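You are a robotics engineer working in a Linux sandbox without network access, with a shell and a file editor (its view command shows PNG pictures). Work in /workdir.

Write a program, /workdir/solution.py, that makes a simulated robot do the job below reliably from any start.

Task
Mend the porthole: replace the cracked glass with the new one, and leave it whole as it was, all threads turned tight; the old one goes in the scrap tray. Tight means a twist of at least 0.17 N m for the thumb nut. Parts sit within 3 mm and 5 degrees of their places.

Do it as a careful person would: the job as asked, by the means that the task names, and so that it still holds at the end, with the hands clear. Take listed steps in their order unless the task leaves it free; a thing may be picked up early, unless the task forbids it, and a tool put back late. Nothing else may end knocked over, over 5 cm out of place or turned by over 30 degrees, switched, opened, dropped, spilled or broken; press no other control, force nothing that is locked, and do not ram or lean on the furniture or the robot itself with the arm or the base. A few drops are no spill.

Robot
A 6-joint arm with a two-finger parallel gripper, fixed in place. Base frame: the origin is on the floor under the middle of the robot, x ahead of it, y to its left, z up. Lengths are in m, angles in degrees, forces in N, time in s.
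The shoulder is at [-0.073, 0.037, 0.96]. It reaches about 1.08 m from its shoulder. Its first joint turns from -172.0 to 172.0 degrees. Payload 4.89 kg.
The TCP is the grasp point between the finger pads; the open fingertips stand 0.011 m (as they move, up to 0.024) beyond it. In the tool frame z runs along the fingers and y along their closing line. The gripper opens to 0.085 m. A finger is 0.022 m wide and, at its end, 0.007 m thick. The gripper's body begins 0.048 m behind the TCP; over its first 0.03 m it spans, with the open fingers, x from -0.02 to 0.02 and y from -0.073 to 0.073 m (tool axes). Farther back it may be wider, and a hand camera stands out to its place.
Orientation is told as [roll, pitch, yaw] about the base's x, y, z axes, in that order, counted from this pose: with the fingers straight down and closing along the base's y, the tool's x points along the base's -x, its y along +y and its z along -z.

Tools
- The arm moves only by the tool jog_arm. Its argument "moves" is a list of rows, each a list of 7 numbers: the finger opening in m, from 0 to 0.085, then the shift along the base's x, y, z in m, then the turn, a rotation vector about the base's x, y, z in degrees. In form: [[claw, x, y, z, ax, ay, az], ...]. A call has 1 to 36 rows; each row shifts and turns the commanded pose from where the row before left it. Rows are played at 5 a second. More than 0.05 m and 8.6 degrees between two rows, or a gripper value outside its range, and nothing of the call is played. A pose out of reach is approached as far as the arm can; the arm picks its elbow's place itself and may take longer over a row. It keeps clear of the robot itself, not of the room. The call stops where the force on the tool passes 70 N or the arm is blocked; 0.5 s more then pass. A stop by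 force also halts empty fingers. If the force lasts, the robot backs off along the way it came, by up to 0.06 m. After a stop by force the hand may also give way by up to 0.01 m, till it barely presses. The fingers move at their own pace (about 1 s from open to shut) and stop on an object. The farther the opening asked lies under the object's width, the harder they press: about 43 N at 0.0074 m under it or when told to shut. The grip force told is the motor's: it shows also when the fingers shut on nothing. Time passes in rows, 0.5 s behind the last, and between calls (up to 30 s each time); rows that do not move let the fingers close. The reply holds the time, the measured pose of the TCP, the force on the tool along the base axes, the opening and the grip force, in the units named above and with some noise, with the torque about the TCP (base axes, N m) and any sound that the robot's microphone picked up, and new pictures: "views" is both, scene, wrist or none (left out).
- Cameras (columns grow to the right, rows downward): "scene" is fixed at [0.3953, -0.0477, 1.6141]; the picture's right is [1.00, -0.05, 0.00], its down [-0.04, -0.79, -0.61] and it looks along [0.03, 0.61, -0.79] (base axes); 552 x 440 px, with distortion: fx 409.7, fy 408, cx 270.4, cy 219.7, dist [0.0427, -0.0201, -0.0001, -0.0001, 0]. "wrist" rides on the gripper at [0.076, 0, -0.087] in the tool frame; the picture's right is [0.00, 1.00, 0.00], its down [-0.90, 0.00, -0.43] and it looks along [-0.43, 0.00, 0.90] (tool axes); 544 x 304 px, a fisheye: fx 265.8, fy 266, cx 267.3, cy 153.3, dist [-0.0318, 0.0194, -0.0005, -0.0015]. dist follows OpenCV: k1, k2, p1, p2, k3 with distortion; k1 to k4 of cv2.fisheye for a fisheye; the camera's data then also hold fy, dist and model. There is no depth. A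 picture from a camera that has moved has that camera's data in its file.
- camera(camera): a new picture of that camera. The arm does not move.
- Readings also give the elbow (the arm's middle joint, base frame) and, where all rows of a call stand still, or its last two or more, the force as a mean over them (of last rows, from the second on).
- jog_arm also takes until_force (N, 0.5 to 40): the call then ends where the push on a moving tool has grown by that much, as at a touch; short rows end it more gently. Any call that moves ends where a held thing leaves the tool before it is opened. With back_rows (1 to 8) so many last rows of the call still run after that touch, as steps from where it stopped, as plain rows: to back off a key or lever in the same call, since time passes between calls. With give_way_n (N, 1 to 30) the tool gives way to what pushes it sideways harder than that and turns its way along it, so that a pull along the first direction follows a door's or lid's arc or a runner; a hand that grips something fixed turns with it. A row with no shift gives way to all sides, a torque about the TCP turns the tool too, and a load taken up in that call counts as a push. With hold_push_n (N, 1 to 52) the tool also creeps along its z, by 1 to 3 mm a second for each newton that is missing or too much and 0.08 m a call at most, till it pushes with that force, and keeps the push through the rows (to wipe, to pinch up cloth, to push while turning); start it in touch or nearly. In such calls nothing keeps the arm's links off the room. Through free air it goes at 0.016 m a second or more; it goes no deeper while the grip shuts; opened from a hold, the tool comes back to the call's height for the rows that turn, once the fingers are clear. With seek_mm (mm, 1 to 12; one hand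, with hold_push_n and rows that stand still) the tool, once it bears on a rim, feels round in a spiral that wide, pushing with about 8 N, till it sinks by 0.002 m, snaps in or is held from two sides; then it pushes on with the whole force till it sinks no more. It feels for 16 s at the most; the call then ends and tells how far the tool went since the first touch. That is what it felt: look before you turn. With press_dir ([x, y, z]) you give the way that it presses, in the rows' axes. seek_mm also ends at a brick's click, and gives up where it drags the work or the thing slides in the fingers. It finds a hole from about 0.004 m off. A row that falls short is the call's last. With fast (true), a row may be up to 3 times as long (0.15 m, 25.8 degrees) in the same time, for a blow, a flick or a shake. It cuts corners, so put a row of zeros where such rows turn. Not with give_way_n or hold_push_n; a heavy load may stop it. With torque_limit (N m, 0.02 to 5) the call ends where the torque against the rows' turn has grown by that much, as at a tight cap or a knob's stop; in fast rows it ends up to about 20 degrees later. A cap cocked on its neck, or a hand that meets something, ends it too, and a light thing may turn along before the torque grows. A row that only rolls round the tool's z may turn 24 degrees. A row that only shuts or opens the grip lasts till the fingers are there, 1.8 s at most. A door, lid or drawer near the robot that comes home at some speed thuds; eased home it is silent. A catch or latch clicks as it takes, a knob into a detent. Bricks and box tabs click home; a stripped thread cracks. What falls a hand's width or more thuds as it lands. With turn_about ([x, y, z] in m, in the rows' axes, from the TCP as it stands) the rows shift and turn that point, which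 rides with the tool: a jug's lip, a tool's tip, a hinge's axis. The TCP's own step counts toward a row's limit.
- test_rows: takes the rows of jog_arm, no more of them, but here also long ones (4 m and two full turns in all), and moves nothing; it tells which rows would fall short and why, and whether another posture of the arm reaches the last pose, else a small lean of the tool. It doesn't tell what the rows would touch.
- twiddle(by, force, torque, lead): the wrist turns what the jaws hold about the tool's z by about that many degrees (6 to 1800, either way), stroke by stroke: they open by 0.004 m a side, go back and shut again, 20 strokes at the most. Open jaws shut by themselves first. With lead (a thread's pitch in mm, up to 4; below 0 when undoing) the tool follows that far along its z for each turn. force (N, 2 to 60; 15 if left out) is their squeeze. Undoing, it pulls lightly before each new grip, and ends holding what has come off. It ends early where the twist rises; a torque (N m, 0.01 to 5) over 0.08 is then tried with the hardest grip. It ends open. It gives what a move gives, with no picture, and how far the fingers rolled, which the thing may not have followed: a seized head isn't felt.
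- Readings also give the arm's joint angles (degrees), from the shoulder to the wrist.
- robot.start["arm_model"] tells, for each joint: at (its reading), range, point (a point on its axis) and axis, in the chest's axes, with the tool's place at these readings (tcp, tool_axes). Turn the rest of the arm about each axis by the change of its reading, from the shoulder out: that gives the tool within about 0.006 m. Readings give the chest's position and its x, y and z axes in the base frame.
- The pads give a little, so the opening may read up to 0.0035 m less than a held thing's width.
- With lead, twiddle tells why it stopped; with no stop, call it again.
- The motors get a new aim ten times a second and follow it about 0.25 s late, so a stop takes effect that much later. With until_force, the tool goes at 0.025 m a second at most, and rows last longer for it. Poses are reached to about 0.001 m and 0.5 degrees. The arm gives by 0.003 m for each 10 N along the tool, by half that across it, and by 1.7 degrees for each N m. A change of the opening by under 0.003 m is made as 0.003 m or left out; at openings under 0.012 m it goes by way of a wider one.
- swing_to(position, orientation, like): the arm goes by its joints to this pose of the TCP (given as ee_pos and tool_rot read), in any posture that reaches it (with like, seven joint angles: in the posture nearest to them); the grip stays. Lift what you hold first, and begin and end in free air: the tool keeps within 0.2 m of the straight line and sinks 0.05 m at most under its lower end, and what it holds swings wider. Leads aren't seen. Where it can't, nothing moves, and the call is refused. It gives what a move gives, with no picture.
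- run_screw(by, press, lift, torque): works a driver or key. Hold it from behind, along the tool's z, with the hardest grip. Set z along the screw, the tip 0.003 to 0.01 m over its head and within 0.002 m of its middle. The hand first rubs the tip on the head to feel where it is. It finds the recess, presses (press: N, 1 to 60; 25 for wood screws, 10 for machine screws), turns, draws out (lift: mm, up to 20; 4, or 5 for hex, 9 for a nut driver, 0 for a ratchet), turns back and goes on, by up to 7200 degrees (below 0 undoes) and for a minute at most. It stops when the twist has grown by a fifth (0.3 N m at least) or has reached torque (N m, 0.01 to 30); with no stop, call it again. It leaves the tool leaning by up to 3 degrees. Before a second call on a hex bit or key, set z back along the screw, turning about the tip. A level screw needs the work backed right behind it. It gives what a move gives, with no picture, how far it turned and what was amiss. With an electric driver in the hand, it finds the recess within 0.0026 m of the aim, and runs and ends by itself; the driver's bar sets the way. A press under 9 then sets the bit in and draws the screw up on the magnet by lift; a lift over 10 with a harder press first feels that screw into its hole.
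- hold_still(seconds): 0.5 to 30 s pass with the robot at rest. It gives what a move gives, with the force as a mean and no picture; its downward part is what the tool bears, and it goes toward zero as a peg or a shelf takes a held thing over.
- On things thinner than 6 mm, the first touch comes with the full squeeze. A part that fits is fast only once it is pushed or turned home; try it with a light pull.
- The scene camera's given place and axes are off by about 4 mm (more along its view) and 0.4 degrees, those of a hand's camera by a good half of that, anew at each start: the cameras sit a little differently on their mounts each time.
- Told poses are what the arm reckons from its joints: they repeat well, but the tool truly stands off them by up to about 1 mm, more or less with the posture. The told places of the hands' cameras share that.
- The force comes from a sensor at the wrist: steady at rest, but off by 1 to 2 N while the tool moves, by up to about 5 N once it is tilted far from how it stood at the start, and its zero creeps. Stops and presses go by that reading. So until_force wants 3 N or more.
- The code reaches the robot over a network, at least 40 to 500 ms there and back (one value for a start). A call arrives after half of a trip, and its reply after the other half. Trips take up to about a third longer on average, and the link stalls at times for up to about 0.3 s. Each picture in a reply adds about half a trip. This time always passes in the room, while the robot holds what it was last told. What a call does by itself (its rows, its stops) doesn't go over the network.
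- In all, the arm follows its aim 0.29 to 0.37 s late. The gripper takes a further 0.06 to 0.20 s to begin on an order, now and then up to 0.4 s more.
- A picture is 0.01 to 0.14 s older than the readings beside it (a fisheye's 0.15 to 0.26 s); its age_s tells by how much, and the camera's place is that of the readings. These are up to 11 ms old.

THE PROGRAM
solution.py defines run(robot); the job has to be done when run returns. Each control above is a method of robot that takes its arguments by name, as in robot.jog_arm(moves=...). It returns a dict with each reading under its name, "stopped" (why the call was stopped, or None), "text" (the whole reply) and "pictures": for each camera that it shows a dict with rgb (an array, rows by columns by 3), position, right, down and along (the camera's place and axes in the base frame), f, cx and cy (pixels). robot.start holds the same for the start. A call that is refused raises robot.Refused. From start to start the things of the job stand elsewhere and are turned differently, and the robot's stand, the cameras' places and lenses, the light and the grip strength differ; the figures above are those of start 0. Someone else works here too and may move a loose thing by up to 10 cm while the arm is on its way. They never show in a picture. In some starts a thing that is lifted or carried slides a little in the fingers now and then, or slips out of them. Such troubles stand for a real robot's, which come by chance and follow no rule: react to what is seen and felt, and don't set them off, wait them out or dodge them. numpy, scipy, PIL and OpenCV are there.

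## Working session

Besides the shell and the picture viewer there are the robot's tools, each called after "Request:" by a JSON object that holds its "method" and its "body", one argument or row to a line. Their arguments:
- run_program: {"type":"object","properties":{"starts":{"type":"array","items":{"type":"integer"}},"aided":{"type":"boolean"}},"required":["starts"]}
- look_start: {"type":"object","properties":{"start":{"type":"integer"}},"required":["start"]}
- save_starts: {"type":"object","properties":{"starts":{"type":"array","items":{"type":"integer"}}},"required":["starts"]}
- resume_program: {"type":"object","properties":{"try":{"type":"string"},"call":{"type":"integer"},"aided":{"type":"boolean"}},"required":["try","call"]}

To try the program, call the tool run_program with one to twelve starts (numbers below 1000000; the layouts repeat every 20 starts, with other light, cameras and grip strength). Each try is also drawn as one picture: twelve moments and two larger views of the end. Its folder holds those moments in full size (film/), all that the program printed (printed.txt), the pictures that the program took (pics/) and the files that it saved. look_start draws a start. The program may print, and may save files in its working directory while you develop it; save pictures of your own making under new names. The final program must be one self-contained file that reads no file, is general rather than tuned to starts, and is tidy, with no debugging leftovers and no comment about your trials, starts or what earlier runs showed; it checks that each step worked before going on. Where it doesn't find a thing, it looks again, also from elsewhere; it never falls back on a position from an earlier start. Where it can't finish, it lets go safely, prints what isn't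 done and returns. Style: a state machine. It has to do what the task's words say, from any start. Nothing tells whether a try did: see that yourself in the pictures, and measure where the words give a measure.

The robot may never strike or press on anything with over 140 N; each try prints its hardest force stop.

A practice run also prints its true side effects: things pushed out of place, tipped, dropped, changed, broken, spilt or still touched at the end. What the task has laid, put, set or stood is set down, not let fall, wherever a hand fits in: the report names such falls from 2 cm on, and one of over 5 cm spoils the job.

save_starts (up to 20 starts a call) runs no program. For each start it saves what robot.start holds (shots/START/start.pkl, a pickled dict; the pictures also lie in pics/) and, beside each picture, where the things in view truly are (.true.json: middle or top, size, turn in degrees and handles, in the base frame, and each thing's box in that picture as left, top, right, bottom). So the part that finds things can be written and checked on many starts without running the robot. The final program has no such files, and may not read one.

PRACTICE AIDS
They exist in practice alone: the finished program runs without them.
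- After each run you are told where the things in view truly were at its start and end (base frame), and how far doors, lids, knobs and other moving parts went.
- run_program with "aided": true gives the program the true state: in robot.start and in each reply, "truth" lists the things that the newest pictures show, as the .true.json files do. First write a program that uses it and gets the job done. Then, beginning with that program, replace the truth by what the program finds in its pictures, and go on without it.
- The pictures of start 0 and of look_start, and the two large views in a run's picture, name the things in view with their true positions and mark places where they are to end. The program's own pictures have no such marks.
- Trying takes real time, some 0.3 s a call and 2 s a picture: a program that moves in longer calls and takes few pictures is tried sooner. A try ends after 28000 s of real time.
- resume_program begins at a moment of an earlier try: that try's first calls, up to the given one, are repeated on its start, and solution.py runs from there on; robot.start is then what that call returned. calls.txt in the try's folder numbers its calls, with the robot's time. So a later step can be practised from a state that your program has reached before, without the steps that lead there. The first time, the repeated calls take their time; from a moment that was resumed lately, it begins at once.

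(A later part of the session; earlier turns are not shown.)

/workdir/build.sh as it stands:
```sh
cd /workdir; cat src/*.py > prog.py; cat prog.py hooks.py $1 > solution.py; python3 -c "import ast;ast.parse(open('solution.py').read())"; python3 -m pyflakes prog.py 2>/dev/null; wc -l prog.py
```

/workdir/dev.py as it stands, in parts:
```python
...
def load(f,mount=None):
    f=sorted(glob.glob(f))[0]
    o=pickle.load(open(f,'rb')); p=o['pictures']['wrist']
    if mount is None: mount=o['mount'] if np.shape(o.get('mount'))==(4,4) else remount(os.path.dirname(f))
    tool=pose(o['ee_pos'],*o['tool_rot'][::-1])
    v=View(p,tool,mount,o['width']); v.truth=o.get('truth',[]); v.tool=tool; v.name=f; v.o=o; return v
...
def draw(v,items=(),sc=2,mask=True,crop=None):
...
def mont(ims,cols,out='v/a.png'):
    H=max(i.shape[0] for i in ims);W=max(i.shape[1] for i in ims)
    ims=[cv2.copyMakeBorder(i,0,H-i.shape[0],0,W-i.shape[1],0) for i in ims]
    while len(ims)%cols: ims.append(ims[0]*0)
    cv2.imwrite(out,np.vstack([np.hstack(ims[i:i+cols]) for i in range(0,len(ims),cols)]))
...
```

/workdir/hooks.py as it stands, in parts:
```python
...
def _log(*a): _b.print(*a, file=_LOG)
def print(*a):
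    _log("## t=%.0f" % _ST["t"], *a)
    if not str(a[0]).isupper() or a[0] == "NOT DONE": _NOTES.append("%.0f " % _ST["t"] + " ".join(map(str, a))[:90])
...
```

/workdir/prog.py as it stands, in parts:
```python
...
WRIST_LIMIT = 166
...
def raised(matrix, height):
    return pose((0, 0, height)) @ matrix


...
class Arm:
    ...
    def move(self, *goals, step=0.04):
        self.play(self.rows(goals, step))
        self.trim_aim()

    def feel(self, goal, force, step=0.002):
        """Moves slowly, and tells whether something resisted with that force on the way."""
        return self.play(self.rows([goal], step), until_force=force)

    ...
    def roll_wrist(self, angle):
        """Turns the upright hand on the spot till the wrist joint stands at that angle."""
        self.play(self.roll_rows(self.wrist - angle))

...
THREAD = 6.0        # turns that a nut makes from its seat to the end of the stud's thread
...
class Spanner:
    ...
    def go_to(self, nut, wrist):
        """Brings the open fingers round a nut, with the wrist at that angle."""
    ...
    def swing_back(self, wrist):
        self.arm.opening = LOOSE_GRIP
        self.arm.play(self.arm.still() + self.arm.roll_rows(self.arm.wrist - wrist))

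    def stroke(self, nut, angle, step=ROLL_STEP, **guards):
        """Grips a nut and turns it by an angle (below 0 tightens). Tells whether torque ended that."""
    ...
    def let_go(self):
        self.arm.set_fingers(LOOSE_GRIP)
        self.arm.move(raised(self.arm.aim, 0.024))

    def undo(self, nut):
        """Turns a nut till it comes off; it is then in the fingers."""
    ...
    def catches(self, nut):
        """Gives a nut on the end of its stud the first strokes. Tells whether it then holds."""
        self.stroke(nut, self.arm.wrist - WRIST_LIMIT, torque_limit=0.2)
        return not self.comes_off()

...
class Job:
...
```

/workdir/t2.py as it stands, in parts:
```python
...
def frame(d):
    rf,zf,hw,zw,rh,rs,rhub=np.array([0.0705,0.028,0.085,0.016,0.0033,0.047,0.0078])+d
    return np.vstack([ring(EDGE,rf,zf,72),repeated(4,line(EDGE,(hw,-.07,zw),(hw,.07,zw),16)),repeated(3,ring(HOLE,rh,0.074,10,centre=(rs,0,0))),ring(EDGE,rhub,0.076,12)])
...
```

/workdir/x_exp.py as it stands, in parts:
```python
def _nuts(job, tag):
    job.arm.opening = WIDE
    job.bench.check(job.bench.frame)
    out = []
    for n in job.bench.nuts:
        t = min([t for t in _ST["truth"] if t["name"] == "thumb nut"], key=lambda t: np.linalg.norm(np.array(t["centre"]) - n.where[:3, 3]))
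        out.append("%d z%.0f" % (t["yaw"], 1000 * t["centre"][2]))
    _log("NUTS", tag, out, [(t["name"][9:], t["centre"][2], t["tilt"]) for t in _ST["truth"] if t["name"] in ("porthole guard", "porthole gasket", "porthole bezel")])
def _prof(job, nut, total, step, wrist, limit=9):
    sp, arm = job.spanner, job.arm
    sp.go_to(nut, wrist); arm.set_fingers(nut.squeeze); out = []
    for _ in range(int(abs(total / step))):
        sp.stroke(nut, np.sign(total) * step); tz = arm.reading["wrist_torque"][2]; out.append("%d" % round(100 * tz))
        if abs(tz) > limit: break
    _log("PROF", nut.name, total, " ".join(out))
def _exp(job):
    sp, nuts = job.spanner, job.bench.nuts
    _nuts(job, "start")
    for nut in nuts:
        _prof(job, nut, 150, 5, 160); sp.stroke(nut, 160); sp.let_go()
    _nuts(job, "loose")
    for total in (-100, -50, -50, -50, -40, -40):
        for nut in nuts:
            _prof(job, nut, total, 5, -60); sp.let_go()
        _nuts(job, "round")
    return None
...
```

```bash
cd /workdir; python3 - <<'E'
s=open('x_exp.py').read()
head=s[:s.index('def _exp(job)')]
open('x_lib.py','w').write(head)
open('x_exp2.py','w').write(head+'''
def _turn(job, nut, angle):
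    sp = job.spanner
    sp.go_to(nut, 160 if angle > 0 else -160); sp.stroke(nut, angle); sp.let_go()
def _break(job, tag):
    for nut in job.bench.nuts:
        _prof(job, nut, 20, 5, 0); _prof(job, nut, -35, 5, job.arm.wrist) if False else None
        out = []
        for _ in range(7):
            job.spanner.stroke(nut, -5); out.append(round(100 * job.arm.reading["wrist_torque"][2]))
        _log("PROF fwd", out); job.spanner.let_go()
    _nuts(job, tag)
def _offset(job, lead):
    sp, nuts = job.spanner, job.bench.nuts
    _nuts(job, "start")
    for nut in nuts: _turn(job, nut, 200)
    _turn(job, nuts[0], -lead)
    for nut in nuts: _turn(job, nut, -80)
    _nuts(job, "offset")
    for total in (-40, -40, -40, -40, -30):
        for nut in nuts:
            _prof(job, nut, total, 5, -60); sp.let_go()
        _nuts(job, "round")
    _break(job, "end")
def _B(job):
    sp, nuts = job.spanner, job.bench.nuts
    _nuts(job, "start")
    for nut in nuts: _turn(job, nut, 210)
    _nuts(job, "loose")
    _turn(job, nuts[0], -150)
    _prof(job, nuts[0], -200, 5, -150); sp.let_go(); _nuts(job, "one")
    for nut in nuts[1:]:
        _prof(job, nut, -250, 5, -150); sp.let_go(); _nuts(job, "next")
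    _break(job, "end")
def _C(job):
    sp, nuts, arm = job.spanner, job.bench.nuts, job.arm
    _nuts(job, "start")
    for spin in (137, 250):
        nut = nuts[0]
        sp.undo(nut); _log("PROF undone")
        arm.move(raised(arm.aim, 0.006), step=0.004)
        arm.roll_wrist(-160 + spin * 0.2)
        arm.feel(raised(arm.aim, -0.016), 4, 0.0015)
        sp.turns_out[nut] = 20.0; count = -arm.wrist
        sp.turns_out[nut] = THREAD
        _log("PROF catches", sp.catches(nut)); count += arm.wrist
        while sp.turns_out[nut] > 0.55:
            sp.swing_back(-WRIST_LIMIT); w = arm.wrist
            sp.stroke(nut, -min(2 * WRIST_LIMIT, 360 * (sp.turns_out[nut] - 0.45)), torque_limit=0.3); count += arm.wrist - w
        sp.let_go(); _log("PROF count", count); _nuts(job, "down")
        _prof(job, nut, -300, 5, -160); sp.let_go(); _nuts(job, "in")
        sp.turns_out[nut] = 0.0
    _break(job, "end")
def _exp(job):
    key = {(0.502, 0.466): _B, (0.531, 0.366): _C, (0.573, 0.47): lambda j: _offset(j, 50), (0.623, 0.471): lambda j: _offset(j, -50), (0.641, 0.427): lambda j: _offset(j, 25)}
    key[min(key, key=lambda k: np.linalg.norm(job.bench.frame.where[:2, 3] - k))](job)
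Job.find_new_glass = _exp
''')
E
bash build.sh x_exp2.py
```

```text
1571 prog.py
```

Request:
{"method": "run_program", "body": {
  "starts": [200,181,222,9,152],
  "aided": true
}}

```text
start 200: the program ran to its end; ended at 334 s after 248 calls; force stops 0; side effects: none; picture: runs/017_start200/film.png
truly, at the start (base frame, m): porthole frame middle [0.502, 0.466, 0.774], turned -97.0 degrees; glass middle [0.572, 0.324, 0.758], turned -171.0 degrees; porthole gasket middle [0.502, 0.466, 0.783], turned -97.0 degrees; porthole bezel middle [0.514, 0.464, 0.792], turned -97.0 degrees; porthole guard middle [0.514, 0.464, 0.806], turned -97.0 degrees; thumb nut middle [0.549, 0.46, 0.807], turned -97.0 degrees; thumb nut middle [0.484, 0.509, 0.807], turned -97.0 degrees; thumb nut middle [0.474, 0.428, 0.807], turned -97.0 degrees; cracked glass middle [0.502, 0.466, 0.776], turned -97.0 degrees; scrap top [0.535, 0.66, 0.744], turned -78.0 degrees
truly, at the end (base frame, m): porthole frame middle [0.502, 0.466, 0.774], turned -97.0 degrees; glass middle [0.572, 0.324, 0.758], turned -171.0 degrees; porthole gasket middle [0.502, 0.466, 0.783], turned -97.0 degrees; porthole bezel middle [0.514, 0.465, 0.792], turned -97.0 degrees; porthole guard middle [0.514, 0.465, 0.806], turned -97.0 degrees; thumb nut middle [0.549, 0.46, 0.807], turned -97.0 degrees; thumb nut middle [0.484, 0.509, 0.807], turned -97.0 degrees; thumb nut middle [0.474, 0.428, 0.807], turned -97.0 degrees; cracked glass middle [0.502, 0.466, 0.776], turned -97.0 degrees; scrap top [0.535, 0.66, 0.744], turned -78.0 degrees; scrap tray middle [0.535, 0.66, 0.756], turned -78.0 degrees; porthole parts board middle [0.618, 0.229, 0.745], turned -93.0 degrees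; leaflet middle [0.91, 0.479, 0.873], turned -89.0 degrees; duster middle [0.648, 0.819, 0.76], its own corners [[0.53, 0.824, 0.741], [0.651, 0.878, 0.741], [0.76, 0.739, 0.765], [0.728, 0.833, 0.758]], 21% lying open; white plug middle [0.546, 0.085, 0.746], turned -90.0 degrees
cpu 5

start 181: the program ran to its end; ended at 487 s after 272 calls; force stops 0; side effects: none; picture: runs/017_start181/film.png
truly, at the start (base frame, m): porthole frame middle [0.531, 0.366, 0.774], turned -84.0 degrees; glass middle [0.69, 0.198, 0.758], turned -148.0 degrees; porthole gasket middle [0.531, 0.366, 0.783], turned -84.0 degrees; porthole bezel middle [0.543, 0.367, 0.792], turned -84.0 degrees; porthole guard middle [0.543, 0.367, 0.806], turned -84.0 degrees; thumb nut middle [0.578, 0.371, 0.807], turned -84.0 degrees; thumb nut middle [0.504, 0.405, 0.807], turned -84.0 degrees; thumb nut middle [0.512, 0.324, 0.807], turned -84.0 degrees; cracked glass middle [0.531, 0.366, 0.776], turned -84.0 degrees; scrap top [0.621, 0.577, 0.744], turned -106.0 degrees; scrap tray middle [0.621, 0.577, 0.756], turned -106.0 degrees
truly, at the end (base frame, m): porthole frame middle [0.531, 0.366, 0.774], turned -85.0 degrees; glass middle [0.69, 0.198, 0.758], turned -148.0 degrees; porthole gasket middle [0.531, 0.366, 0.783], turned -85.0 degrees; porthole bezel middle [0.543, 0.368, 0.792], turned -85.0 degrees; porthole guard middle [0.543, 0.368, 0.806], turned -85.0 degrees; thumb nut middle [0.578, 0.371, 0.807], turned 131.0 degrees; thumb nut middle [0.504, 0.405, 0.807], turned -85.0 degrees; thumb nut middle [0.512, 0.324, 0.807], turned -85.0 degrees; cracked glass middle [0.531, 0.366, 0.776], turned -85.0 degrees; scrap top [0.621, 0.577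, 0.744], turned -106.0 degrees; scrap tray middle [0.621, 0.577, 0.756], turned -106.0 degrees; porthole parts board middle [0.691, 0.132, 0.745], turned -92.0 degrees; leaflet middle [0.948, 0.351, 0.873], turned -89.0 degrees; duster middle [0.698, 0.719, 0.76], its own corners [[0.58, 0.724, 0.741], [0.701, 0.778, 0.741], [0.81, 0.639, 0.765], [0.778, 0.733, 0.758]], 21% lying open; white plug middle [0.596, -0.015, 0.746], turned -90.0 degrees
cpu 6

start 222: the program ran to its end; ended at 486 s after 314 calls; force stops 0; side effects: none; picture: runs/017_start222/film.png
truly, at the start (base frame, m): porthole frame middle [0.573, 0.47, 0.774], turned -78.0 degrees; glass middle [0.557, 0.308, 0.755], turned -69.0 degrees; porthole gasket middle [0.573, 0.47, 0.783], turned -78.0 degrees; porthole bezel middle [0.585, 0.473, 0.792], turned -78.0 degrees; porthole guard middle [0.585, 0.473, 0.806], turned -78.0 degrees; thumb nut middle [0.619, 0.48, 0.807], turned -78.0 degrees; thumb nut middle [0.542, 0.505, 0.807], turned -78.0 degrees; thumb nut middle [0.559, 0.426, 0.807], turned -78.0 degrees; cracked glass middle [0.573, 0.47, 0.776], turned -78.0 degrees; scrap top [0.672, 0.661, 0.744], turned -96.0 degrees
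truly, at the end (base frame, m): porthole frame middle [0.573, 0.47, 0.774], turned -78.0 degrees; glass middle [0.557, 0.308, 0.755], turned -69.0 degrees; porthole gasket middle [0.573, 0.471, 0.783], turned -78.0 degrees; porthole bezel middle [0.584, 0.473, 0.792], turned -78.0 degrees; porthole guard middle [0.584, 0.473, 0.806], turned -77.0 degrees; thumb nut middle [0.619, 0.48, 0.807], turned -78.0 degrees; thumb nut middle [0.541, 0.505, 0.807], turned -78.0 degrees; thumb nut middle [0.558, 0.426, 0.807], turned -78.0 degrees; cracked glass middle [0.573, 0.471, 0.776], turned -78.0 degrees; scrap top [0.672, 0.661, 0.744], turned -96.0 degrees; scrap tray middle [0.672, 0.661, 0.756], turned -96.0 degrees; porthole parts board middle [0.675, 0.23, 0.745], turned -90.0 degrees; leaflet middle [0.949, 0.459, 0.873], turned -94.0 degrees; duster middle [0.698, 0.819, 0.76], its own corners [[0.58, 0.824, 0.741], [0.701, 0.878, 0.741], [0.81, 0.739, 0.765], [0.778, 0.833, 0.758]], 21% lying open; white plug middle [0.596, 0.085, 0.746], turned -90.0 degrees
cpu 6

start 9: the program ran to its end; ended at 522 s after 314 calls; force stops 0; side effects: none; picture: runs/017_start9/film.png
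truly, at the start (base frame, m): porthole frame middle [0.623, 0.471, 0.774], turned -100.0 degrees; glass middle [0.626, 0.318, 0.758], turned 102.0 degrees; porthole gasket middle [0.623, 0.471, 0.783], turned -100.0 degrees; porthole bezel middle [0.634, 0.468, 0.792], turned -100.0 degrees; porthole guard middle [0.634, 0.468, 0.806], turned -100.0 degrees; thumb nut middle [0.669, 0.462, 0.807], turned -100.0 degrees; thumb nut middle [0.607, 0.515, 0.807], turned -100.0 degrees; thumb nut middle [0.592, 0.435, 0.807], turned -100.0 degrees; cracked glass middle [0.623, 0.471, 0.776], turned -100.0 degrees; scrap top [0.591, 0.675, 0.744], turned -83.0 degrees
truly, at the end (base frame, m): porthole frame middle [0.622, 0.471, 0.774], turned -100.0 degrees; glass middle [0.626, 0.318, 0.758], turned 102.0 degrees; porthole gasket middle [0.623, 0.471, 0.783], turned -100.0 degrees; porthole bezel middle [0.634, 0.469, 0.792], turned -100.0 degrees; porthole guard middle [0.634, 0.469, 0.806], turned -99.0 degrees; thumb nut middle [0.669, 0.462, 0.807], turned -100.0 degrees; thumb nut middle [0.607, 0.515, 0.807], turned -100.0 degrees; thumb nut middle [0.592, 0.435, 0.807], turned -100.0 degrees; cracked glass middle [0.623, 0.471, 0.776], turned -101.0 degrees; scrap top [0.591, 0.675, 0.744], turned -83.0 degrees; scrap tray middle [0.591, 0.675, 0.756], turned -83.0 degrees; porthole parts board middle [0.665, 0.236, 0.745], turned -90.0 degrees; leaflet middle [0.918, 0.49, 0.873], turned -89.0 degrees; duster middle [0.698, 0.819, 0.76], its own corners [[0.58, 0.824, 0.741], [0.701, 0.878, 0.741], [0.81, 0.739, 0.765], [0.778, 0.833, 0.758]], 21% lying open; white plug middle [0.596, 0.085, 0.746], turned -90.0 degrees
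cpu 6

start 152: the program ran to its end; ended at 473 s after 314 calls; force stops 0; side effects: none; picture: runs/017_start152/film.png
truly, at the start (base frame, m): porthole frame middle [0.641, 0.427, 0.774], turned -85.0 degrees; glass middle [0.651, 0.276, 0.758], turned -47.0 degrees; porthole gasket middle [0.641, 0.427, 0.783], turned -85.0 degrees; porthole bezel middle [0.653, 0.428, 0.792], turned -85.0 degrees; porthole guard middle [0.653, 0.428, 0.806], turned -85.0 degrees; thumb nut middle [0.688, 0.431, 0.807], turned -85.0 degrees; thumb nut middle [0.615, 0.466, 0.807], turned -85.0 degrees; thumb nut middle [0.621, 0.385, 0.807], turned -85.0 degrees; cracked glass middle [0.641, 0.427, 0.776], turned -85.0 degrees; scrap top [0.619, 0.616, 0.744], turned -97.0 degrees
truly, at the end (base frame, m): porthole frame middle [0.641, 0.427, 0.774], turned -85.0 degrees; glass middle [0.651, 0.276, 0.758], turned -47.0 degrees; porthole gasket middle [0.642, 0.428, 0.783], turned -85.0 degrees; porthole bezel middle [0.654, 0.429, 0.792], turned -85.0 degrees; porthole guard middle [0.653, 0.428, 0.806], turned -84.0 degrees; thumb nut middle [0.688, 0.431, 0.807], turned -85.0 degrees; thumb nut middle [0.615, 0.466, 0.807], turned -85.0 degrees; thumb nut middle [0.621, 0.385, 0.807], turned -85.0 degrees; cracked glass middle [0.642, 0.427, 0.776], turned -85.0 degrees; scrap top [0.619, 0.616, 0.744], turned -97.0 degrees; scrap tray middle [0.619, 0.616, 0.756], turned -97.0 degrees; leaflet middle [0.916, 0.396, 0.873], turned -88.0 degrees; porthole parts board middle [0.643, 0.196, 0.745], turned -94.0 degrees; duster middle [0.648, 0.769, 0.76], its own corners [[0.53, 0.774, 0.741], [0.651, 0.828, 0.741], [0.76, 0.689, 0.765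], [0.728, 0.783, 0.758]], 21% lying open; white plug middle [0.546, 0.035, 0.746], turned -90.0 degrees
cpu 6
```

```bash
cd /workdir; for s in 200 181 222 9 152; do echo == $s; grep -h "PROF\|NUTS" runs/017_start$s/log.txt | sed 's/ nut//; s/gasket/gk/; s/bezel/bz/' | cut -c1-260; done
```

```text
== 200
NUTS start ['-97 z807', '-97 z807', '-97 z807'] [('gk', 0.783, 0), ('bz', 0.792, 0), ('guard', 0.806, 0)]
NUTS loose ['96 z808', '104 z808', '98 z808'] [('gk', 0.783, 0), ('bz', 0.792, 0), ('guard', 0.806, 0)]
PROF first -200 4 5 3 9 15 -1 12 19 21 25 28 50 34 29 18 6 28 51 34 27 17 9 31 47 35 30 19 8 29 49 36 26 13 6 31 42 33 27 18 7
NUTS one ['-97 z807', '104 z808', '98 z808'] [('gk', 0.783, 0), ('bz', 0.792, 0), ('guard', 0.806, 0)]
PROF second -250 4 5 6 2 3 3 4 4 6 5 4 4 4 7 5 3 5 6 5 6 5 4 7 3 4 4 8 2 4 5 4 5 5 8 10 11 13 13 20 21 24 26 42 35 29 22 11 18 37 41
NUTS next ['-97 z807', '-97 z807', '98 z808'] [('gk', 0.783, 0), ('bz', 0.792, 0), ('guard', 0.806, 0)]
PROF third -250 5 5 4 5 4 4 3 3 6 5 0 2 5 5 6 6 5 6 7 7 3 5 4 3 6 6 3 9 7 3 6 5 6 10 15 11 16 22 31 25 32 41 37 30 21 10 23 45 34 28
NUTS next ['-97 z807', '-97 z807', '-97 z807'] [('gk', 0.783, 0), ('bz', 0.792, 0), ('guard', 0.806, 0)]
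PROF first 20 -16 -18 -19 -15
PROF fwd [23, 28, 30, 49, 38, 29, 17]
PROF second 20 -24 -22 -16 -12
PROF fwd [21, 27, 30, 31, 44, 42, 30]
PROF third 20 -23 -28 -23 -15
PROF fwd [27, 30, 30, 45, 35, 31, 22]
NUTS end ['-97 z807', '-97 z807', '-97 z807'] [('gk', 0.783, 0), ('bz', 0.792, 0), ('guard', 0.806, 0)]
== 181
NUTS start ['-84 z807', '-84 z807', '-84 z807'] [('gk', 0.783, 0), ('bz', 0.792, 0), ('guard', 0.806, 0)]
PROF undone
PROF catches True
PROF count 1998.1000000000004
NUTS down ['-163 z808', '-84 z807', '-84 z807'] [('gk', 0.783, 0), ('bz', 0.792, 0), ('guard', 0.806, 0)]
PROF first -300 4 2 4 3 1 1 2 -1 3 1 2 1 2 2 2 4 4 3 3 4 1 3 3 2 2 5 5 7 15 18 22 24 26 50 44 36 25 17 28 54 47 34 27 16 26 54 45 38 25 13 28 49 45 35 24 15 28 51 46 36
NUTS in ['33 z807', '-85 z807', '-84 z807'] [('gk', 0.783, 0), ('bz', 0.792, 0), ('guard', 0.806, 0)]
PROF undone
PROF catches True
PROF count 1998.2
NUTS down ['-65 z808', '-84 z807', '-84 z807'] [('gk', 0.783, 0), ('bz', 0.792, 0), ('guard', 0.806, 0)]
PROF first -300 1 2 3 0 1 3 2 3 1 0 6 4 2 2 1 3 3 5 4 2 2 3 1 0 1 2 3 8 14 18 24 26 40 39 30 21 20 39 49 41 30 22 17 40 48 42 32 20 18 39 46 39 32 21 19 37 49 40 33 21
NUTS in ['131 z807', '-85 z807', '-85 z807'] [('gk', 0.783, 0), ('bz', 0.792, 0), ('guard', 0.806, 0)]
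PROF first 20 -26 -25 -19 -12
PROF fwd [17, 24, 26, 39, 51, 42, 32]
PROF second 20 -29 -24 -18 -14
PROF fwd [18, 19, 19, 27, 27, 29, 55]
PROF third 20 -29 -24 -23 -14
PROF fwd [17, 24, 28, 29, 48, 45, 39]
NUTS end ['131 z807', '-85 z807', '-85 z807'] [('gk', 0.783, 0), ('bz', 0.792, 0), ('guard', 0.806, 0)]
== 222
NUTS start ['-78 z807', '-78 z807', '-78 z807'] [('gk', 0.783, 0), ('bz', 0.792, 0), ('guard', 0.806, 0)]
NUTS offset ['-13 z808', '40 z808', '35 z808'] [('gk', 0.783, 0), ('bz', 0.792, 0), ('guard', 0.806, 0)]
PROF first -40 3 4 5 5 4 4 3 7
PROF second -40 3 3 4 3 3 4 3 3
PROF third -40 3 3 3 3 4 4 3 2
NUTS round ['-53 z808', '0 z808', '-5 z808'] [('gk', 0.783, 0), ('bz', 0.792, 0), ('guard', 0.806, 0)]
PROF first -40 11 14 11 20 23 25 36 45
PROF second -40 4 4 3 3 3 4 4 4
PROF third -40 3 2 4 4 4 3 3 5
NUTS round ['-78 z807', '-41 z807', '-45 z807'] [('gk', 0.783, 0), ('bz', 0.792, 0), ('guard', 0.806, 0)]
PROF first -40 36 47 39 28 20 10 37 47
PROF second -40 6 4 11 16 20 26 29 31
PROF third -40 4 10 14 23 29 28 40 45
NUTS round ['-78 z807', '-78 z807', '-78 z807'] [('gk', 0.783, 0), ('bz', 0.792, 0), ('guard', 0.806, 0)]
PROF first -40 35 50 40 30 19 14 37 47
PROF second -40 11 34 48 40 31 20 10 35
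PROF third -40 42 45 36 26 18 20 44 47
NUTS round ['-78 z807', '-78 z807', '-78 z807'] [('gk', 0.783, 0), ('bz', 0.792, 0), ('guard', 0.806, 0)]
PROF first -30 35 49 36 26 18 10
PROF second -30 12 35 48 40 29 16
PROF third -30 42 45 36 23 10 18
NUTS round ['-78 z807', '-78 z807', '-78 z807'] [('gk', 0.783, 0), ('bz', 0.792, 0), ('guard', 0.806, 0)]
PROF first 20 -25 -24 -16 -10
PROF fwd [15, 20, 24, 26, 36, 49, 39]
PROF second 20 -25 -22 -16 -14
PROF fwd [18, 18, 21, 23, 28, 35, 49]
PROF third 20 -30 -22 -16 -12
PROF fwd [20, 24, 27, 30, 43, 45, 37]
NUTS end ['-78 z807', '-78 z807', '-78 z807'] [('gk', 0.783, 0), ('bz', 0.792, 0), ('guard', 0.806, 0)]
== 9
NUTS start ['-100 z807', '-100 z807', '-100 z807'] [('gk', 0.783, 0), ('bz', 0.792, 0), ('guard', 0.806, 0)]
NUTS offset ['52 z808', '9 z808', '20 z808'] [('gk', 0.783, 0), ('bz', 0.792, 0), ('guard', 0.806, 0)]
PROF first -40 2 4 2 1 2 3 3 3
PROF second -40 2 2 3 3 4 2 2 3
PROF third -40 2 3 3 3 2 3 4 4
NUTS round ['12 z808', '-31 z808', '-20 z808'] [('gk', 0.783, 0), ('bz', 0.792, 0), ('guard', 0.806, 0)]
PROF first -40 3 3 1 3 1 5 2 3
PROF second -40 2 1 3 3 4 4 3 3
PROF third -40 3 3 2 4 2 3 5 5
NUTS round ['-28 z808', '-71 z807', '-60 z807'] [('gk', 0.783, 0), ('bz', 0.792, 0), ('guard', 0.806, 0)]
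PROF first -40 3 3 4 6 5 7 7 6
PROF second -40 10 17 19 24 31 28 44 35
PROF third -40 5 4 9 13 13 0 19 22
NUTS round ['-67 z808', '-100 z807', '-87 z807'] [('gk', 0.783, 0), ('bz', 0.792, 0), ('guard', 0.806, 0)]
PROF first -40 6 9 14 19 24 24 17 6
PROF second -40 43 35 24 14 9 32 44 33
PROF third -40 5 22 27 28 31 43 35 25
NUTS round ['-94 z807', '-100 z807', '-100 z807'] [('gk', 0.783, 0), ('bz', 0.792, 0), ('guard', 0.806, 0)]
PROF first -30 20 8 19 26 36 40
PROF second -30 43 34 24 16 8 30
PROF third -30 35 22 11 9 29 41
NUTS round ['-100 z807', '-100 z807', '-100 z807'] [('gk', 0.783, 0), ('bz', 0.792, 0), ('guard', 0.806, 0)]
PROF first 20 -10 -25 -24 -21
PROF fwd [22, 27, 37, 41, 33, 22, 14]
PROF second 20 -29 -29 -22 -17
PROF fwd [21, 27, 29, 32, 45, 34, 23]
PROF third 20 -14 -27 -29 -24
PROF fwd [25, 30, 30, 42, 28, 22, 13]
NUTS end ['-100 z807', '-100 z807', '-100 z807'] [('gk', 0.783, 0), ('bz', 0.792, 0), ('guard', 0.806, 0)]
== 152
NUTS start ['-85 z807', '-85 z807', '-85 z807'] [('gk', 0.783, 0), ('bz', 0.792, 0), ('guard', 0.806, 0)]
NUTS offset ['4 z808', '33 z808', '28 z808'] [('gk', 0.783, 0), ('bz', 0.792, 0), ('guard', 0.806, 0)]
PROF first -40 3 3 3 3 2 3 3 3
PROF second -40 3 3 3 2 2 2 3 3
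PROF third -40 2 3 4 3 3 3 4 3
NUTS round ['-35 z808', '-6 z808', '-12 z808'] [('gk', 0.783, 0), ('bz', 0.792, 0), ('guard', 0.806, 0)]
PROF first -40 4 3 2 4 5 10 15 21
PROF second -40 3 2 3 3 2 3 3 3
PROF third -40 3 3 2 5 4 3 4 4
NUTS round ['-74 z807', '-46 z807', '-51 z807'] [('gk', 0.783, 0), ('bz', 0.792, 0), ('guard', 0.806, 0)]
PROF first -40 26 27 36 27 17 4 22 47
PROF second -40 5 5 11 15 20 25 29 28
PROF third -40 4 10 14 22 28 26 29 42
NUTS round ['-85 z807', '-84 z807', '-85 z807'] [('gk', 0.783, 0), ('bz', 0.792, 0), ('guard', 0.806, 0)]
PROF first -40 26 47 37 26 17 4 25 46
PROF second -40 6 28 46 37 27 18 4 24
PROF third -40 30 44 33 23 15 7 32 43
NUTS round ['-85 z807', '-85 z807', '-85 z807'] [('gk', 0.783, 0), ('bz', 0.792, 0), ('guard', 0.806, 0)]
PROF first -30 26 48 38 28 18 4
PROF second -30 3 24 47 37 27 15
PROF third -30 31 43 34 24 15 8
NUTS round ['-85 z807', '-85 z807', '-85 z807'] [('gk', 0.783, 0), ('bz', 0.792, 0), ('guard', 0.806, 0)]
PROF first 20 -26 -22 -18 -13
PROF fwd [12, 19, 23, 27, 27, 48, 37]
PROF second 20 -23 -13 5 -18
PROF fwd [48, 37, 27, 16, 3, 24, 47]
PROF third 20 -29 -26 -19 -13
PROF fwd [16, 21, 24, 30, 29, 43, 35]
NUTS end ['-85 z807', '-85 z807', '-85 z807'] [('gk', 0.783, 0), ('bz', 0.792, 0), ('guard', 0.806, 0)]
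```

```bash
cd /workdir; cat > t9.py <<'E'
import pickle,re,sys,numpy as np
for s in (168,181,222,223,224,230,239):
    d='runs/015_start%d/'%s; L=open(d+'log.txt').read().split('\n')
    i0=[i for i,l in enumerate(L) if 'STATE fit_nuts' in l][0]
    print('==',s); last=None
    for i in range(i0-3,len(L)):
        l=L[i]
        if l.startswith('LOWER'): print('   ',l)
        if l.startswith('  pic'):
            o=pickle.load(open(d+'%03d.pkl'%int(l.split()[1]),'rb')); T=o['truth']
            fr=[t for t in T if t['name']=='porthole frame']
            if not fr: continue
            c=np.array(fr[0]['centre']); y=fr[0]['yaw']+90; row=[]
            for k in range(3):
                p=c[:2]+0.047*np.array([np.cos(np.radians(y+120*k)),np.sin(np.radians(y+120*k))])
                n=[t for t in T if t['name']=='thumb nut' and np.linalg.norm(np.array(t['centre'][:2])-p)<0.004]
                row.append('%4d z%d t%d'%(n[0]['yaw'],round(1000*n[0]['centre'][2]),n[0]['tilt']) if n else '-')
            row+= ['%s %d/%d'%(t['name'][-5:],round(1000*t['centre'][2]),t['tilt']) for t in T if t['name'] in('glass','porthole gasket','porthole bezel','porthole guard')]
            if row!=last and row[:3]!=['-']*3 and len(row)==7: print(l.split()[1],row); last=row
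E
python3 t9.py | tr -d "'" | cut -c1-150 | head -90
```

```text
== 168
66 [ 106 z823 t1, -, -, glass 776/0, asket 783/0, bezel 792/0, guard 806/0]
    LOWER first nut 0.7
67 [ -73 z808 t0, -, -, glass 776/0, asket 783/0, bezel 792/0, guard 806/0]
70 [ -73 z808 t0,  111 z822 t1, -, glass 776/0, asket 783/0, bezel 792/0, guard 806/0]
    LOWER second nut 1.6
71 [ -73 z808 t0,  -68 z808 t0, -, glass 776/0, asket 783/0, bezel 792/0, guard 806/0]
74 [ -73 z808 t0,  -68 z808 t0,  117 z823 t0, glass 776/0, asket 783/0, bezel 792/0, guard 806/0]
    LOWER third nut 0.6
75 [ -73 z808 t0,  -68 z808 t0,  -62 z808 t0, glass 776/0, asket 783/0, bezel 792/0, guard 806/0]
76 [   0 z807 t0,  -87 z808 t0, -111 z808 t0, glass 776/0, asket 784/0, bezel 792/0, guard 806/0]
77 [ -54 z807 t0,  -74 z808 t0, -154 z808 t0, glass 776/0, asket 784/0, bezel 792/1, guard 806/1]
78 [ -55 z807 t0, -132 z808 t0, -154 z808 t0, glass 776/0, asket 784/0, bezel 792/0, guard 806/0]
== 181
64 [ 124 z824 t1, -, -, glass 776/0, asket 783/0, bezel 792/0, guard 806/0]
    LOWER first nut -0.5
65 [ -56 z808 t0, -, -, glass 776/0, asket 783/0, bezel 792/0, guard 806/0]
    LOWER second nut 0.7
71 [ -56 z808 t0,  124 z823 t1, -, glass 776/0, asket 783/0, bezel 792/0, guard 806/0]
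    LOWER second nut 0.2
72 [ -56 z808 t0,  -60 z808 t0, -, glass 776/0, asket 783/0, bezel 792/0, guard 806/0]
75 [ -56 z808 t0,  -60 z808 t0,  137 z824 t0, glass 776/0, asket 783/0, bezel 792/0, guard 806/0]
    LOWER third nut -0.9
76 [ -56 z808 t0,  -60 z808 t0,  -43 z808 t0, glass 776/0, asket 783/0, bezel 792/0, guard 806/0]
77 [  24 z807 t0,  -99 z808 t0,  -72 z808 t0, glass 776/0, asket 784/0, bezel 792/0, guard 806/0]
78 [   3 z807 t0, -144 z808 t0, -114 z808 t0, glass 776/0, asket 784/0, bezel 792/0, guard 806/0]
79 [  -9 z807 t0, -144 z808 t0, -115 z808 t0, glass 776/0, asket 784/0, bezel 792/0, guard 806/0]
== 222
57 [ 125 z822 t1, -, -, glass 776/0, asket 783/0, bezel 792/0, guard 806/0]
    LOWER first nut 0.8
58 [ -57 z808 t0, -, -, glass 776/0, asket 783/0, bezel 792/0, guard 806/0]
61 [ -57 z808 t0,  136 z823 t0, -, glass 776/0, asket 783/0, bezel 792/0, guard 806/0]
    LOWER second nut 0.9
62 [ -57 z808 t0,  -44 z808 t0, -, glass 776/0, asket 783/0, bezel 792/0, guard 806/0]
65 [ -57 z808 t0,  -44 z808 t0,  119 z823 t0, glass 776/0, asket 783/0, bezel 792/0, guard 806/0]
    LOWER third nut 0.7
66 [ -57 z808 t0,  -45 z808 t0,  -62 z808 t0, glass 776/0, asket 783/0, bezel 792/0, guard 806/0]
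67 [  24 z807 t0,  -45 z808 t0, -102 z808 t0, glass 776/0, asket 784/0, bezel 792/0, guard 806/0]
68 [ -27 z807 t0,  -93 z808 t0, -104 z808 t0, glass 776/0, asket 784/0, bezel 792/0, guard 806/0]
69 [ -28 z807 t0,  -94 z808 t0, -104 z808 t0, glass 776/0, asket 784/0, bezel 792/0, guard 806/0]
== 223
60 [ 135 z823 t0, -, -, glass 776/0, asket 784/0, bezel 792/0, guard 807/0]
    LOWER first nut 0.2
61 [ -41 z808 t0, -, -, glass 776/0, asket 783/0, bezel 792/0, guard 806/0]
64 [ -41 z808 t0,  140 z823 t0, -, glass 776/0, asket 783/0, bezel 792/0, guard 806/0]
    LOWER second nut 0.9
65 [ -41 z808 t0,  -36 z808 t0, -, glass 776/0, asket 783/0, bezel 792/0, guard 806/0]
71 [ -41 z808 t0,  -36 z808 t0,  136 z823 t0, glass 776/0, asket 783/0, bezel 792/0, guard 806/0]
    LOWER third nut 1.0
72 [ -41 z808 t0,  -36 z808 t0,  -42 z808 t0, glass 776/0, asket 783/0, bezel 792/0, guard 806/0]
73 [  43 z807 t0,  -60 z808 t0,  152 z807 t0, glass 776/0, asket 783/0, bezel 792/0, guard 806/0]
74 [  22 z807 t0,  163 z807 t0,  118 z807 t0, glass 776/0, asket 783/0, bezel 792/0, guard 806/0]
75 [  21 z807 t0,  118 z807 t0,  104 z807 t0, glass 776/0, asket 783/0, bezel 792/0, guard 806/0]
== 224
60 [ 136 z823 t0, -, -, glass 776/0, asket 784/0, bezel 792/0, guard 807/0]
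    LOWER first nut 1.1
61 [ -42 z808 t0, -, -, glass 776/0, asket 784/0, bezel 792/0, guard 807/0]
64 [ -42 z808 t0,  144 z823 t1, -, glass 776/0, asket 784/0, bezel 792/0, guard 807/0]
    LOWER second nut 0.6
65 [ -42 z808 t0,  -33 z808 t0, -, glass 776/0, asket 784/0, bezel 792/0, guard 807/0]
68 [ -42 z808 t0,  -33 z808 t0,  144 z823 t1, glass 776/0, asket 784/0, bezel 792/0, guard 807/0]
    LOWER third nut 0.5
69 [ -42 z808 t0,  -34 z808 t0,  -31 z808 t0, glass 776/0, asket 784/0, bezel 792/0, guard 807/0]
70 [  31 z807 t0,  -60 z808 t0,  -71 z808 t0, glass 776/0, asket 784/0, bezel 792/0, guard 806/0]
71 [   2 z807 t0,  151 z807 t0, -119 z808 t0, glass 776/0, asket 783/0, bezel 792/0, guard 806/0]
72 [ -12 z807 t0,  128 z807 t0, -157 z808 t0, glass 776/0, asket 783/0, bezel 792/0, guard 806/0]
== 230
    LOWER first nut 2.9
    LOWER first nut 1.1
    LOWER first nut 1.0
    LOWER first nut 0.7
    LOWER first nut 0.5
    LOWER first nut 0.5
    LOWER first nut 0.1
    LOWER first nut -0.3
98 [ 116 z824 t0, -, -, glass 776/0, asket 784/0, bezel 792/0, guard 807/0]
    LOWER first nut 0.1
99 [ -64 z808 t0, -, -, glass 776/0, asket 784/0, bezel 792/0, guard 807/0]
102 [ -64 z808 t0,  131 z822 t1, -, glass 776/0, asket 784/0, bezel 792/0, guard 807/0]
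    LOWER second nut 1.7
103 [ -64 z808 t0,  -44 z808 t0, -, glass 776/0, asket 784/0, bezel 792/0, guard 807/0]
106 [ -64 z808 t0,  -44 z808 t0,  124 z823 t0, glass 776/0, asket 784/0, bezel 792/0, guard 807/0]
    LOWER third nut 0.8
107 [ -64 z808 t0,  -45 z808 t0,  -57 z808 t0, glass 776/0, asket 784/0, bezel 792/0, guard 807/0]
108 [ -29 z807 t0,  -61 z808 t0,  -82 z808 t0, glass 776/0, asket 784/0, bezel 792/0, guard 806/0]
109 [ -50 z807 t0,  168 z808 t0, -120 z808 t0, glass 776/0, asket 784/0, bezel 792/0, guard 806/0]
110 [ -61 z807 t0,  159 z807 t0, -124 z808 t0, glass 776/0, asket 783/0, bezel 792/0, guard 806/0]
== 239
66 [ 118 z824 t1, -, -, glass 776/0, asket 784/0, bezel 792/0, guard 807/0]
    LOWER first nut -0.2
```

```bash
cd /workdir; grep -n "STATE\|##\|LOCATE\|CANDID\|CHOOSE\|SIGHT" runs/015_start234/log.txt | cut -c1-210 | sed -n 1,60p
```

```text
1:== STATE find_porthole t=0 call 0
16:== STATE find_new_glass t=21 call 6
27:CANDIDATES new glass r=0.42 [558.6 171.1 755.7 y-37.1 t48.5] 0.66 [622.1 235.4 756.8 y42.8 t47.3] 0.52 [564.5 208.3 753.2 y77.9 t35.2] 0.48
32:CANDIDATES new glass r=0.04 [548.3 196.3 763.4 y-42.1 t48.1] 0.33 [572.3 196.6 762.5 y-63.3 t50.0] 0.32 [573.6 197.3 761.5 y82.5 t48.0] 0.31
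37:CANDIDATES new glass r=0.04 [628.4 212.6 748.8 y171.4 t27.6] 0.19 [631.9 208.1 757.9 y180.0 t52.4] 0.00 [631.1 207.7 757.3 y-48.0 t52.4] 0.00
42:CANDIDATES new glass r=0.04 [557.5 172.4 760.8 y-7.8 t49.6] 0.41 [557.9 172.4 760.9 y-30.9 t49.6] 0.40 [557.4 174.5 758.5 y75.4 t48.4] 0.24
47:CANDIDATES new glass r=0.04 [584.0 190.5 761.9 y-122.4 t27.5] 0.22 [584.9 190.7 763.2 y118.3 t30.3] 0.19 [586.1 174.5 759.4 y-38.6 t53.3] 0.00
52:CANDIDATES new glass r=0.04 [673.6 191.5 762.3 y-65.8 t31.1] 0.24 [669.7 193.2 766.9 y-172.6 t32.6] 0.21 [634.8 175.9 759.6 y-59.3 t51.1] 0.00
57:CANDIDATES new glass r=0.04 [638.0 196.9 762.5 y-113.0 t47.8] 0.30 [678.3 198.1 760.1 y-76.9 t49.1] 0.30 [684.8 175.7 747.6 y66.3 t25.1] 0.26
58:## t=82 find new glass: the new glass is not to be found
59:== STATE recover t=82 call 21
65:== STATE find_new_glass t=88 call 24
76:CANDIDATES new glass r=0.42 [677.8 423.0 749.9 y159.1 t0.0] 0.90 [677.8 423.0 749.8 y13.3 t0.0] 0.89 [668.2 850.7 760.2 y150.7 t39.6] 0.59
81:CANDIDATES new glass r=0.04 [678.1 423.7 750.3 y107.6 t0.0] 0.96 [678.1 423.7 750.4 y-108.9 t0.0] 0.96 [678.1 423.7 750.3 y-15.8 t0.0] 0.96
82:LOCATE new glass [678.1 423.7 750.3 y0.0 t0.0] err [0.1, -0.3, 0.3] tilt 0
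83:== STATE find_tray t=107 call 29
84:== STATE remove_nuts t=107 call 29
107:CHOOSE [505.7 567.3 771.0 y79.4 t0.0]
109:## t=180 remove nuts: the held part slipped out of the fingers
112:== STATE recover t=182 call 53
118:== STATE remove_nuts t=190 call 56
123:CANDIDATES first nut r=0.04 [636.8 574.7 792.8 y-115.5 t81.5] 0.64 [643.9 592.4 798.3 y83.9 t94.5] 0.51 [633.7 574.8 800.1 y84.7 t81.3] 0.43
124:LOCATE first nut [636.8 574.7 792.8 y38.0 t81.5] err [-27.7, -13.1, 12.8] tilt 90
125:## t=196 remove nuts: the hand finds no room for the first nut
126:== STATE recover t=196 call 58
132:== STATE remove_nuts t=203 call 61
137:CANDIDATES first nut r=0.04 [645.9 590.9 804.7 y-66.5 t100.6] 0.47 [633.8 575.0 800.9 y41.9 t82.2] 0.42 [643.3 588.9 814.2 y82.8 t101.3] 0.37
144:CANDIDATES first nut r=0.16 [637.3 579.1 781.0 y49.4 t83.5] 0.57 [602.0 528.7 817.1 y137.2 t162.9] 0.49 [638.1 577.5 783.0 y44.1 t84.3] 0.49
149:CANDIDATES first nut r=0.04 [602.3 527.3 814.6 y160.9 t158.9] 0.47 [602.5 527.2 814.8 y58.8 t166.0] 0.46 [601.3 525.9 816.8 y-177.6 t155.2] 0.43
154:CANDIDATES first nut r=0.04 [646.9 590.9 798.8 y120.2 t93.0] 0.39 [638.6 600.8 783.9 y-161.1 t96.1] 0.38 [634.5 580.0 783.7 y53.2 t88.5] 0.37
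165:CANDIDATES first nut r=0.42 [547.0 923.9 745.4 y-60.7 t43.8] 0.55 [600.6 607.7 818.2 y39.3 t180.0] 0.50 [700.9 870.6 751.0 y170.2 t48.0] 0.40
170:CANDIDATES first nut r=0.04 [549.8 941.7 752.2 y148.0 t93.2] 0.30 [550.8 939.5 752.0 y83.1 t92.6] 0.26 [549.8 949.3 748.1 y-147.1 t59.7] 0.24
175:CANDIDATES first nut r=0.04 [631.5 576.1 803.8 y103.9 t80.3] 0.50 [631.5 576.9 802.5 y167.9 t78.9] 0.49 [634.1 576.5 794.7 y47.7 t84.4] 0.00
180:CANDIDATES first nut r=0.02 [645.3 592.7 795.5 y-26.8 t94.7] 0.45 [635.3 579.2 785.3 y57.7 t87.1] 0.41 [634.0 577.4 790.4 y59.2 t90.9] 0.33
185:CANDIDATES first nut r=0.04 [659.0 885.4 756.5 y154.9 t146.0] 0.22 [660.5 874.2 741.1 y-20.4 t33.7] 0.21 [659.3 868.9 741.1 y-55.8 t49.6] 0.00
190:CANDIDATES first nut r=0.04 [552.4 931.9 755.5 y89.4 t143.0] 0.28 [553.4 921.8 742.4 y65.7 t46.5] 0.17 [550.1 921.5 742.5 y-41.3 t40.8] 0.16
195:CANDIDATES first nut r=0.04 [582.4 949.0 752.9 y126.4 t66.8] 0.20 [579.0 951.5 751.2 y-152.3 t59.7] 0.20 [579.2 953.4 750.4 y176.3 t64.7] 0.16
200:CANDIDATES first nut r=0.04 [653.2 884.4 755.3 y86.0 t140.8] 0.19 [648.4 886.5 756.8 y-165.8 t130.1] 0.19 [646.7 883.7 754.9 y1.4 t148.7] 0.17
201:LOCATE first nut [602.3 527.3 814.6 y-31.2 t158.9] err [1.4, -0.0, 1.0] tilt 0
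202:## t=301 remove nuts: the hand finds no room for the first nut
203:== STATE recover t=301 call 87
209:== STATE remove_nuts t=308 call 90
214:CANDIDATES first nut r=0.04 [602.4 527.5 814.4 y107.8 t164.7] 0.45 [603.3 528.1 814.8 y-108.9 t164.2] 0.45 [601.9 526.9 814.1 y-3.9 t160.8] 0.45
221:CANDIDATES first nut r=0.16 [600.8 608.3 818.3 y133.5 t180.0] 0.48 [601.4 526.2 818.7 y-51.6 t180.0] 0.46 [601.3 526.2 818.7 y-52.4 t180.0] 0.45
226:CANDIDATES first nut r=0.04 [642.5 596.4 788.9 y-38.6 t96.1] 0.48 [641.7 592.5 808.1 y-54.3 t97.7] 0.42 [600.6 607.3 820.0 y-57.5 t180.0] 0.38
231:CANDIDATES first nut r=0.02 [646.7 593.8 785.5 y129.7 t88.5] 0.48 [634.1 579.2 784.7 y157.0 t91.9] 0.45 [643.8 598.1 781.3 y90.4 t93.4] 0.43
236:CANDIDATES first nut r=0.04 [634.4 577.0 792.8 y-172.8 t88.4] 0.43 [632.5 579.3 792.0 y74.3 t87.5] 0.39 [642.3 593.2 802.2 y10.3 t93.0] 0.35
241:CANDIDATES first nut r=0.02 [644.7 595.6 790.0 y-11.4 t95.8] 0.47 [644.4 593.3 795.9 y0.6 t95.0] 0.44 [636.3 576.9 789.2 y-171.4 t84.1] 0.39
252:CANDIDATES first nut r=0.42 [723.0 872.4 745.1 y119.5 t42.2] 0.55 [601.2 608.0 817.4 y50.5 t180.0] 0.48 [623.0 881.6 759.4 y35.0 t133.9] 0.27
257:CANDIDATES first nut r=0.04 [697.9 891.0 756.9 y48.1 t137.4] 0.39 [695.9 875.8 744.6 y-63.4 t42.7] 0.37 [698.6 879.0 742.3 y68.4 t39.2] 0.37
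262:CANDIDATES first nut r=0.04 [604.5 899.3 757.2 y5.3 t130.4] 0.22 [611.8 895.8 758.5 y95.0 t98.2] 0.11 [604.8 898.8 765.2 y-90.0 t180.0] 0.04
267:CANDIDATES first nut r=0.04 [602.6 902.0 755.5 y43.3 t131.9] 0.43 [589.9 891.1 744.3 y138.8 t47.1] 0.42 [586.3 891.4 747.5 y-133.2 t45.7] 0.39
272:CANDIDATES first nut r=0.02 [588.6 909.8 764.1 y-136.6 t135.3] 0.36 [576.9 904.8 749.8 y-139.4 t42.6] 0.35 [579.7 907.1 744.3 y139.8 t50.5] 0.29
277:CANDIDATES first nut r=0.04 [693.1 877.8 743.2 y112.0 t40.1] 0.28 [696.8 891.6 755.9 y62.0 t137.7] 0.24 [692.8 881.3 741.3 y-76.1 t41.9] 0.19
278:LOCATE first nut [646.7 593.8 785.5 y-130.3 t88.5] err [-27.8, -3.5, 4.7] tilt 90
279:## t=404 remove nuts: the hand finds no room for the first nut
280:== STATE recover t=404 call 116
286:== STATE remove_nuts t=411 call 119
291:CANDIDATES first nut r=0.04 [640.3 600.0 783.8 y-100.7 t96.7] 0.43 [640.3 599.3 786.3 y-103.7 t95.9] 0.40 [643.3 598.9 782.3 y-134.0 t95.5] 0.39
298:CANDIDATES first nut r=0.16 [649.7 592.7 780.9 y-129.0 t91.0] 0.49 [650.2 591.4 785.0 y-115.8 t90.8] 0.49 [600.5 608.4 818.4 y171.3 t180.0] 0.45
```

```bash
cd /workdir; for s in 168 181 222 223 224 230 239; do echo == $s; grep -h "##" runs/015_start$s/log.txt | grep -v TIGHTEN | cut -c1-140; done
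```

```text
== 168
== 181
== 222
== 223
## t=556 fit guard: the held part slipped out of the fingers
## t=793 fit nuts: the held part slipped out of the fingers
== 224
== 230
## t=548 fit new glass: the fingers did not close on the new glass
== 239
## t=600 fit guard: the held part slipped out of the fingers
```

```bash
cd /workdir; sed -n 105,125p runs/015_start234/log.txt | cut -c1-170; cat > t9.py <<'E'
from dev import *
import re
L=open('runs/015_start234/log.txt').read().split('\n')
pics=[int(l.split()[1]) for l in L[112:200] if l.startswith('  pic')]; print(pics)
ims=[]
for p in pics[:8]:
    v=load('runs/015_start234/%03d.pkl'%p)
    if p==pics[1]: print([(t['name'],t['centre'],t['yaw'],t['tilt']) for t in v.truth if 'nut' in t['name'] or 'frame' in t['name']])
    ims.append(draw(v,sc=3,crop=((0.66,0.585,0.785),70),mask=False))
mont(ims,4)
E
python3 t9.py
```

```text
  c48 t=175.2 n=3 until_force=5 [0.6727, 0.5678, 0.8415] [0.2, 0.2, -160.6] F [-0.6, 0.1, -0.8] Tz 0.01 w 0.0248 40.7 q7 -165.7 
  c49 t=176.5 n=3 until_force=9 [0.6728, 0.568, 0.8487] [0.2, 0.2, -160.6] F [-0.5, 0.7, -0.7] Tz -0.01 w 0.0244 39.6 q7 -165.7 
CHOOSE [505.7 567.3 771.0 y79.4 t0.0]
  c51 t=179.5 n=21 until_force=7.000000042688682 [0.6253, 0.5686, 0.8546] [0.1, 0.5, 165.2] F [-0.7, -0.2, 0.3] Tz -0.01 w 0.0156 0.1 q7 -129.5 stopped in row 7: the held
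## t=180 remove nuts: the held part slipped out of the fingers
  c52 t=180.9 n=1  [0.6251, 0.5686, 0.8546] [0.1, 0.5, 165.2] F [-0.7, -0.2, 0.6] Tz 0.0 w 0.0357 0.1 q7 -129.5 
  c53 t=182.2 n=3  [0.6251, 0.5686, 0.8901] [0.0, 0.5, 165.2] F [-0.3, 0.2, 0.5] Tz -0.01 w 0.0357 0.0 q7 -129.5 
== STATE recover t=182 call 53
  c54 t=183.8 n=1  [0.6251, 0.5685, 0.8899] [0.1, 0.5, 165.1] F [-0.4, 0.5, 0.3] Tz -0.01 w 0.0476 0.0 q7 -129.5 
  c55 t=185.1 n=3  [0.625, 0.5685, 0.9248] [0.0, 0.5, 165.1] F [-0.7, 0.4, 0.0] Tz -0.01 w 0.0476 0.0 q7 -129.5 
  c56 t=190.5 n=23  [0.6254, 0.568, 0.86] [0.0, 0.0, 0.6] F [-0.4, 0.3, 0.2] Tz 0.01 w 0.0851 0.0 q7 34.9 
  pic 28
SPOT frame r=0.01 [625.6 567.6 740.0 y0.5 t0.0] 0.72 err [-0.4, -0.5, 0.5] tilt 0
== STATE remove_nuts t=190 call 56
  c57 t=192.5 n=5  [0.6254, 0.5682, 0.923] [0.0, 0.0, -14.3] F [-0.7, 0.5, 0.1] Tz -0.01 w 0.0851 0.1 q7 49.8 
  pic 29
  c58 t=196.3 n=15  [0.6252, 0.5686, 0.9242] [0.1, 0.0, 85.6] F [0.1, 0.3, 0.0] Tz 0.01 w 0.0851 0.1 q7 -50.1 
  pic 30
CANDIDATES first nut r=0.04 [636.8 574.7 792.8 y-115.5 t81.5] 0.64 [643.9 592.4 798.3 y83.9 t94.5] 0.51 [633.7 574.8 800.1 y84.7 t81.3] 0.43
LOCATE first nut [636.8 574.7 792.8 y38.0 t81.5] err [-27.7, -13.1, 12.8] tilt 90
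## t=196 remove nuts: the hand finds no room for the first nut
[28, 29, 30, 31, 32, 33, 34, 35, 36, 37, 38, 39, 40, 41, 42, 43, 44, 45, 46, 47, 48, 49, 50, 51, 52, 53, 54, 55, 56, 57]
[('porthole frame', [0.626, 0.568, 0.774], -89.0, 0), ('thumb nut', [0.67, 0.592, 0.781], 171.0, 90), ('thumb nut', [0.601, 0.608, 0.807], -89.0, 0), ('thumb nut', [0.603, 0.526, 0.807], -89.0, 0)]
```

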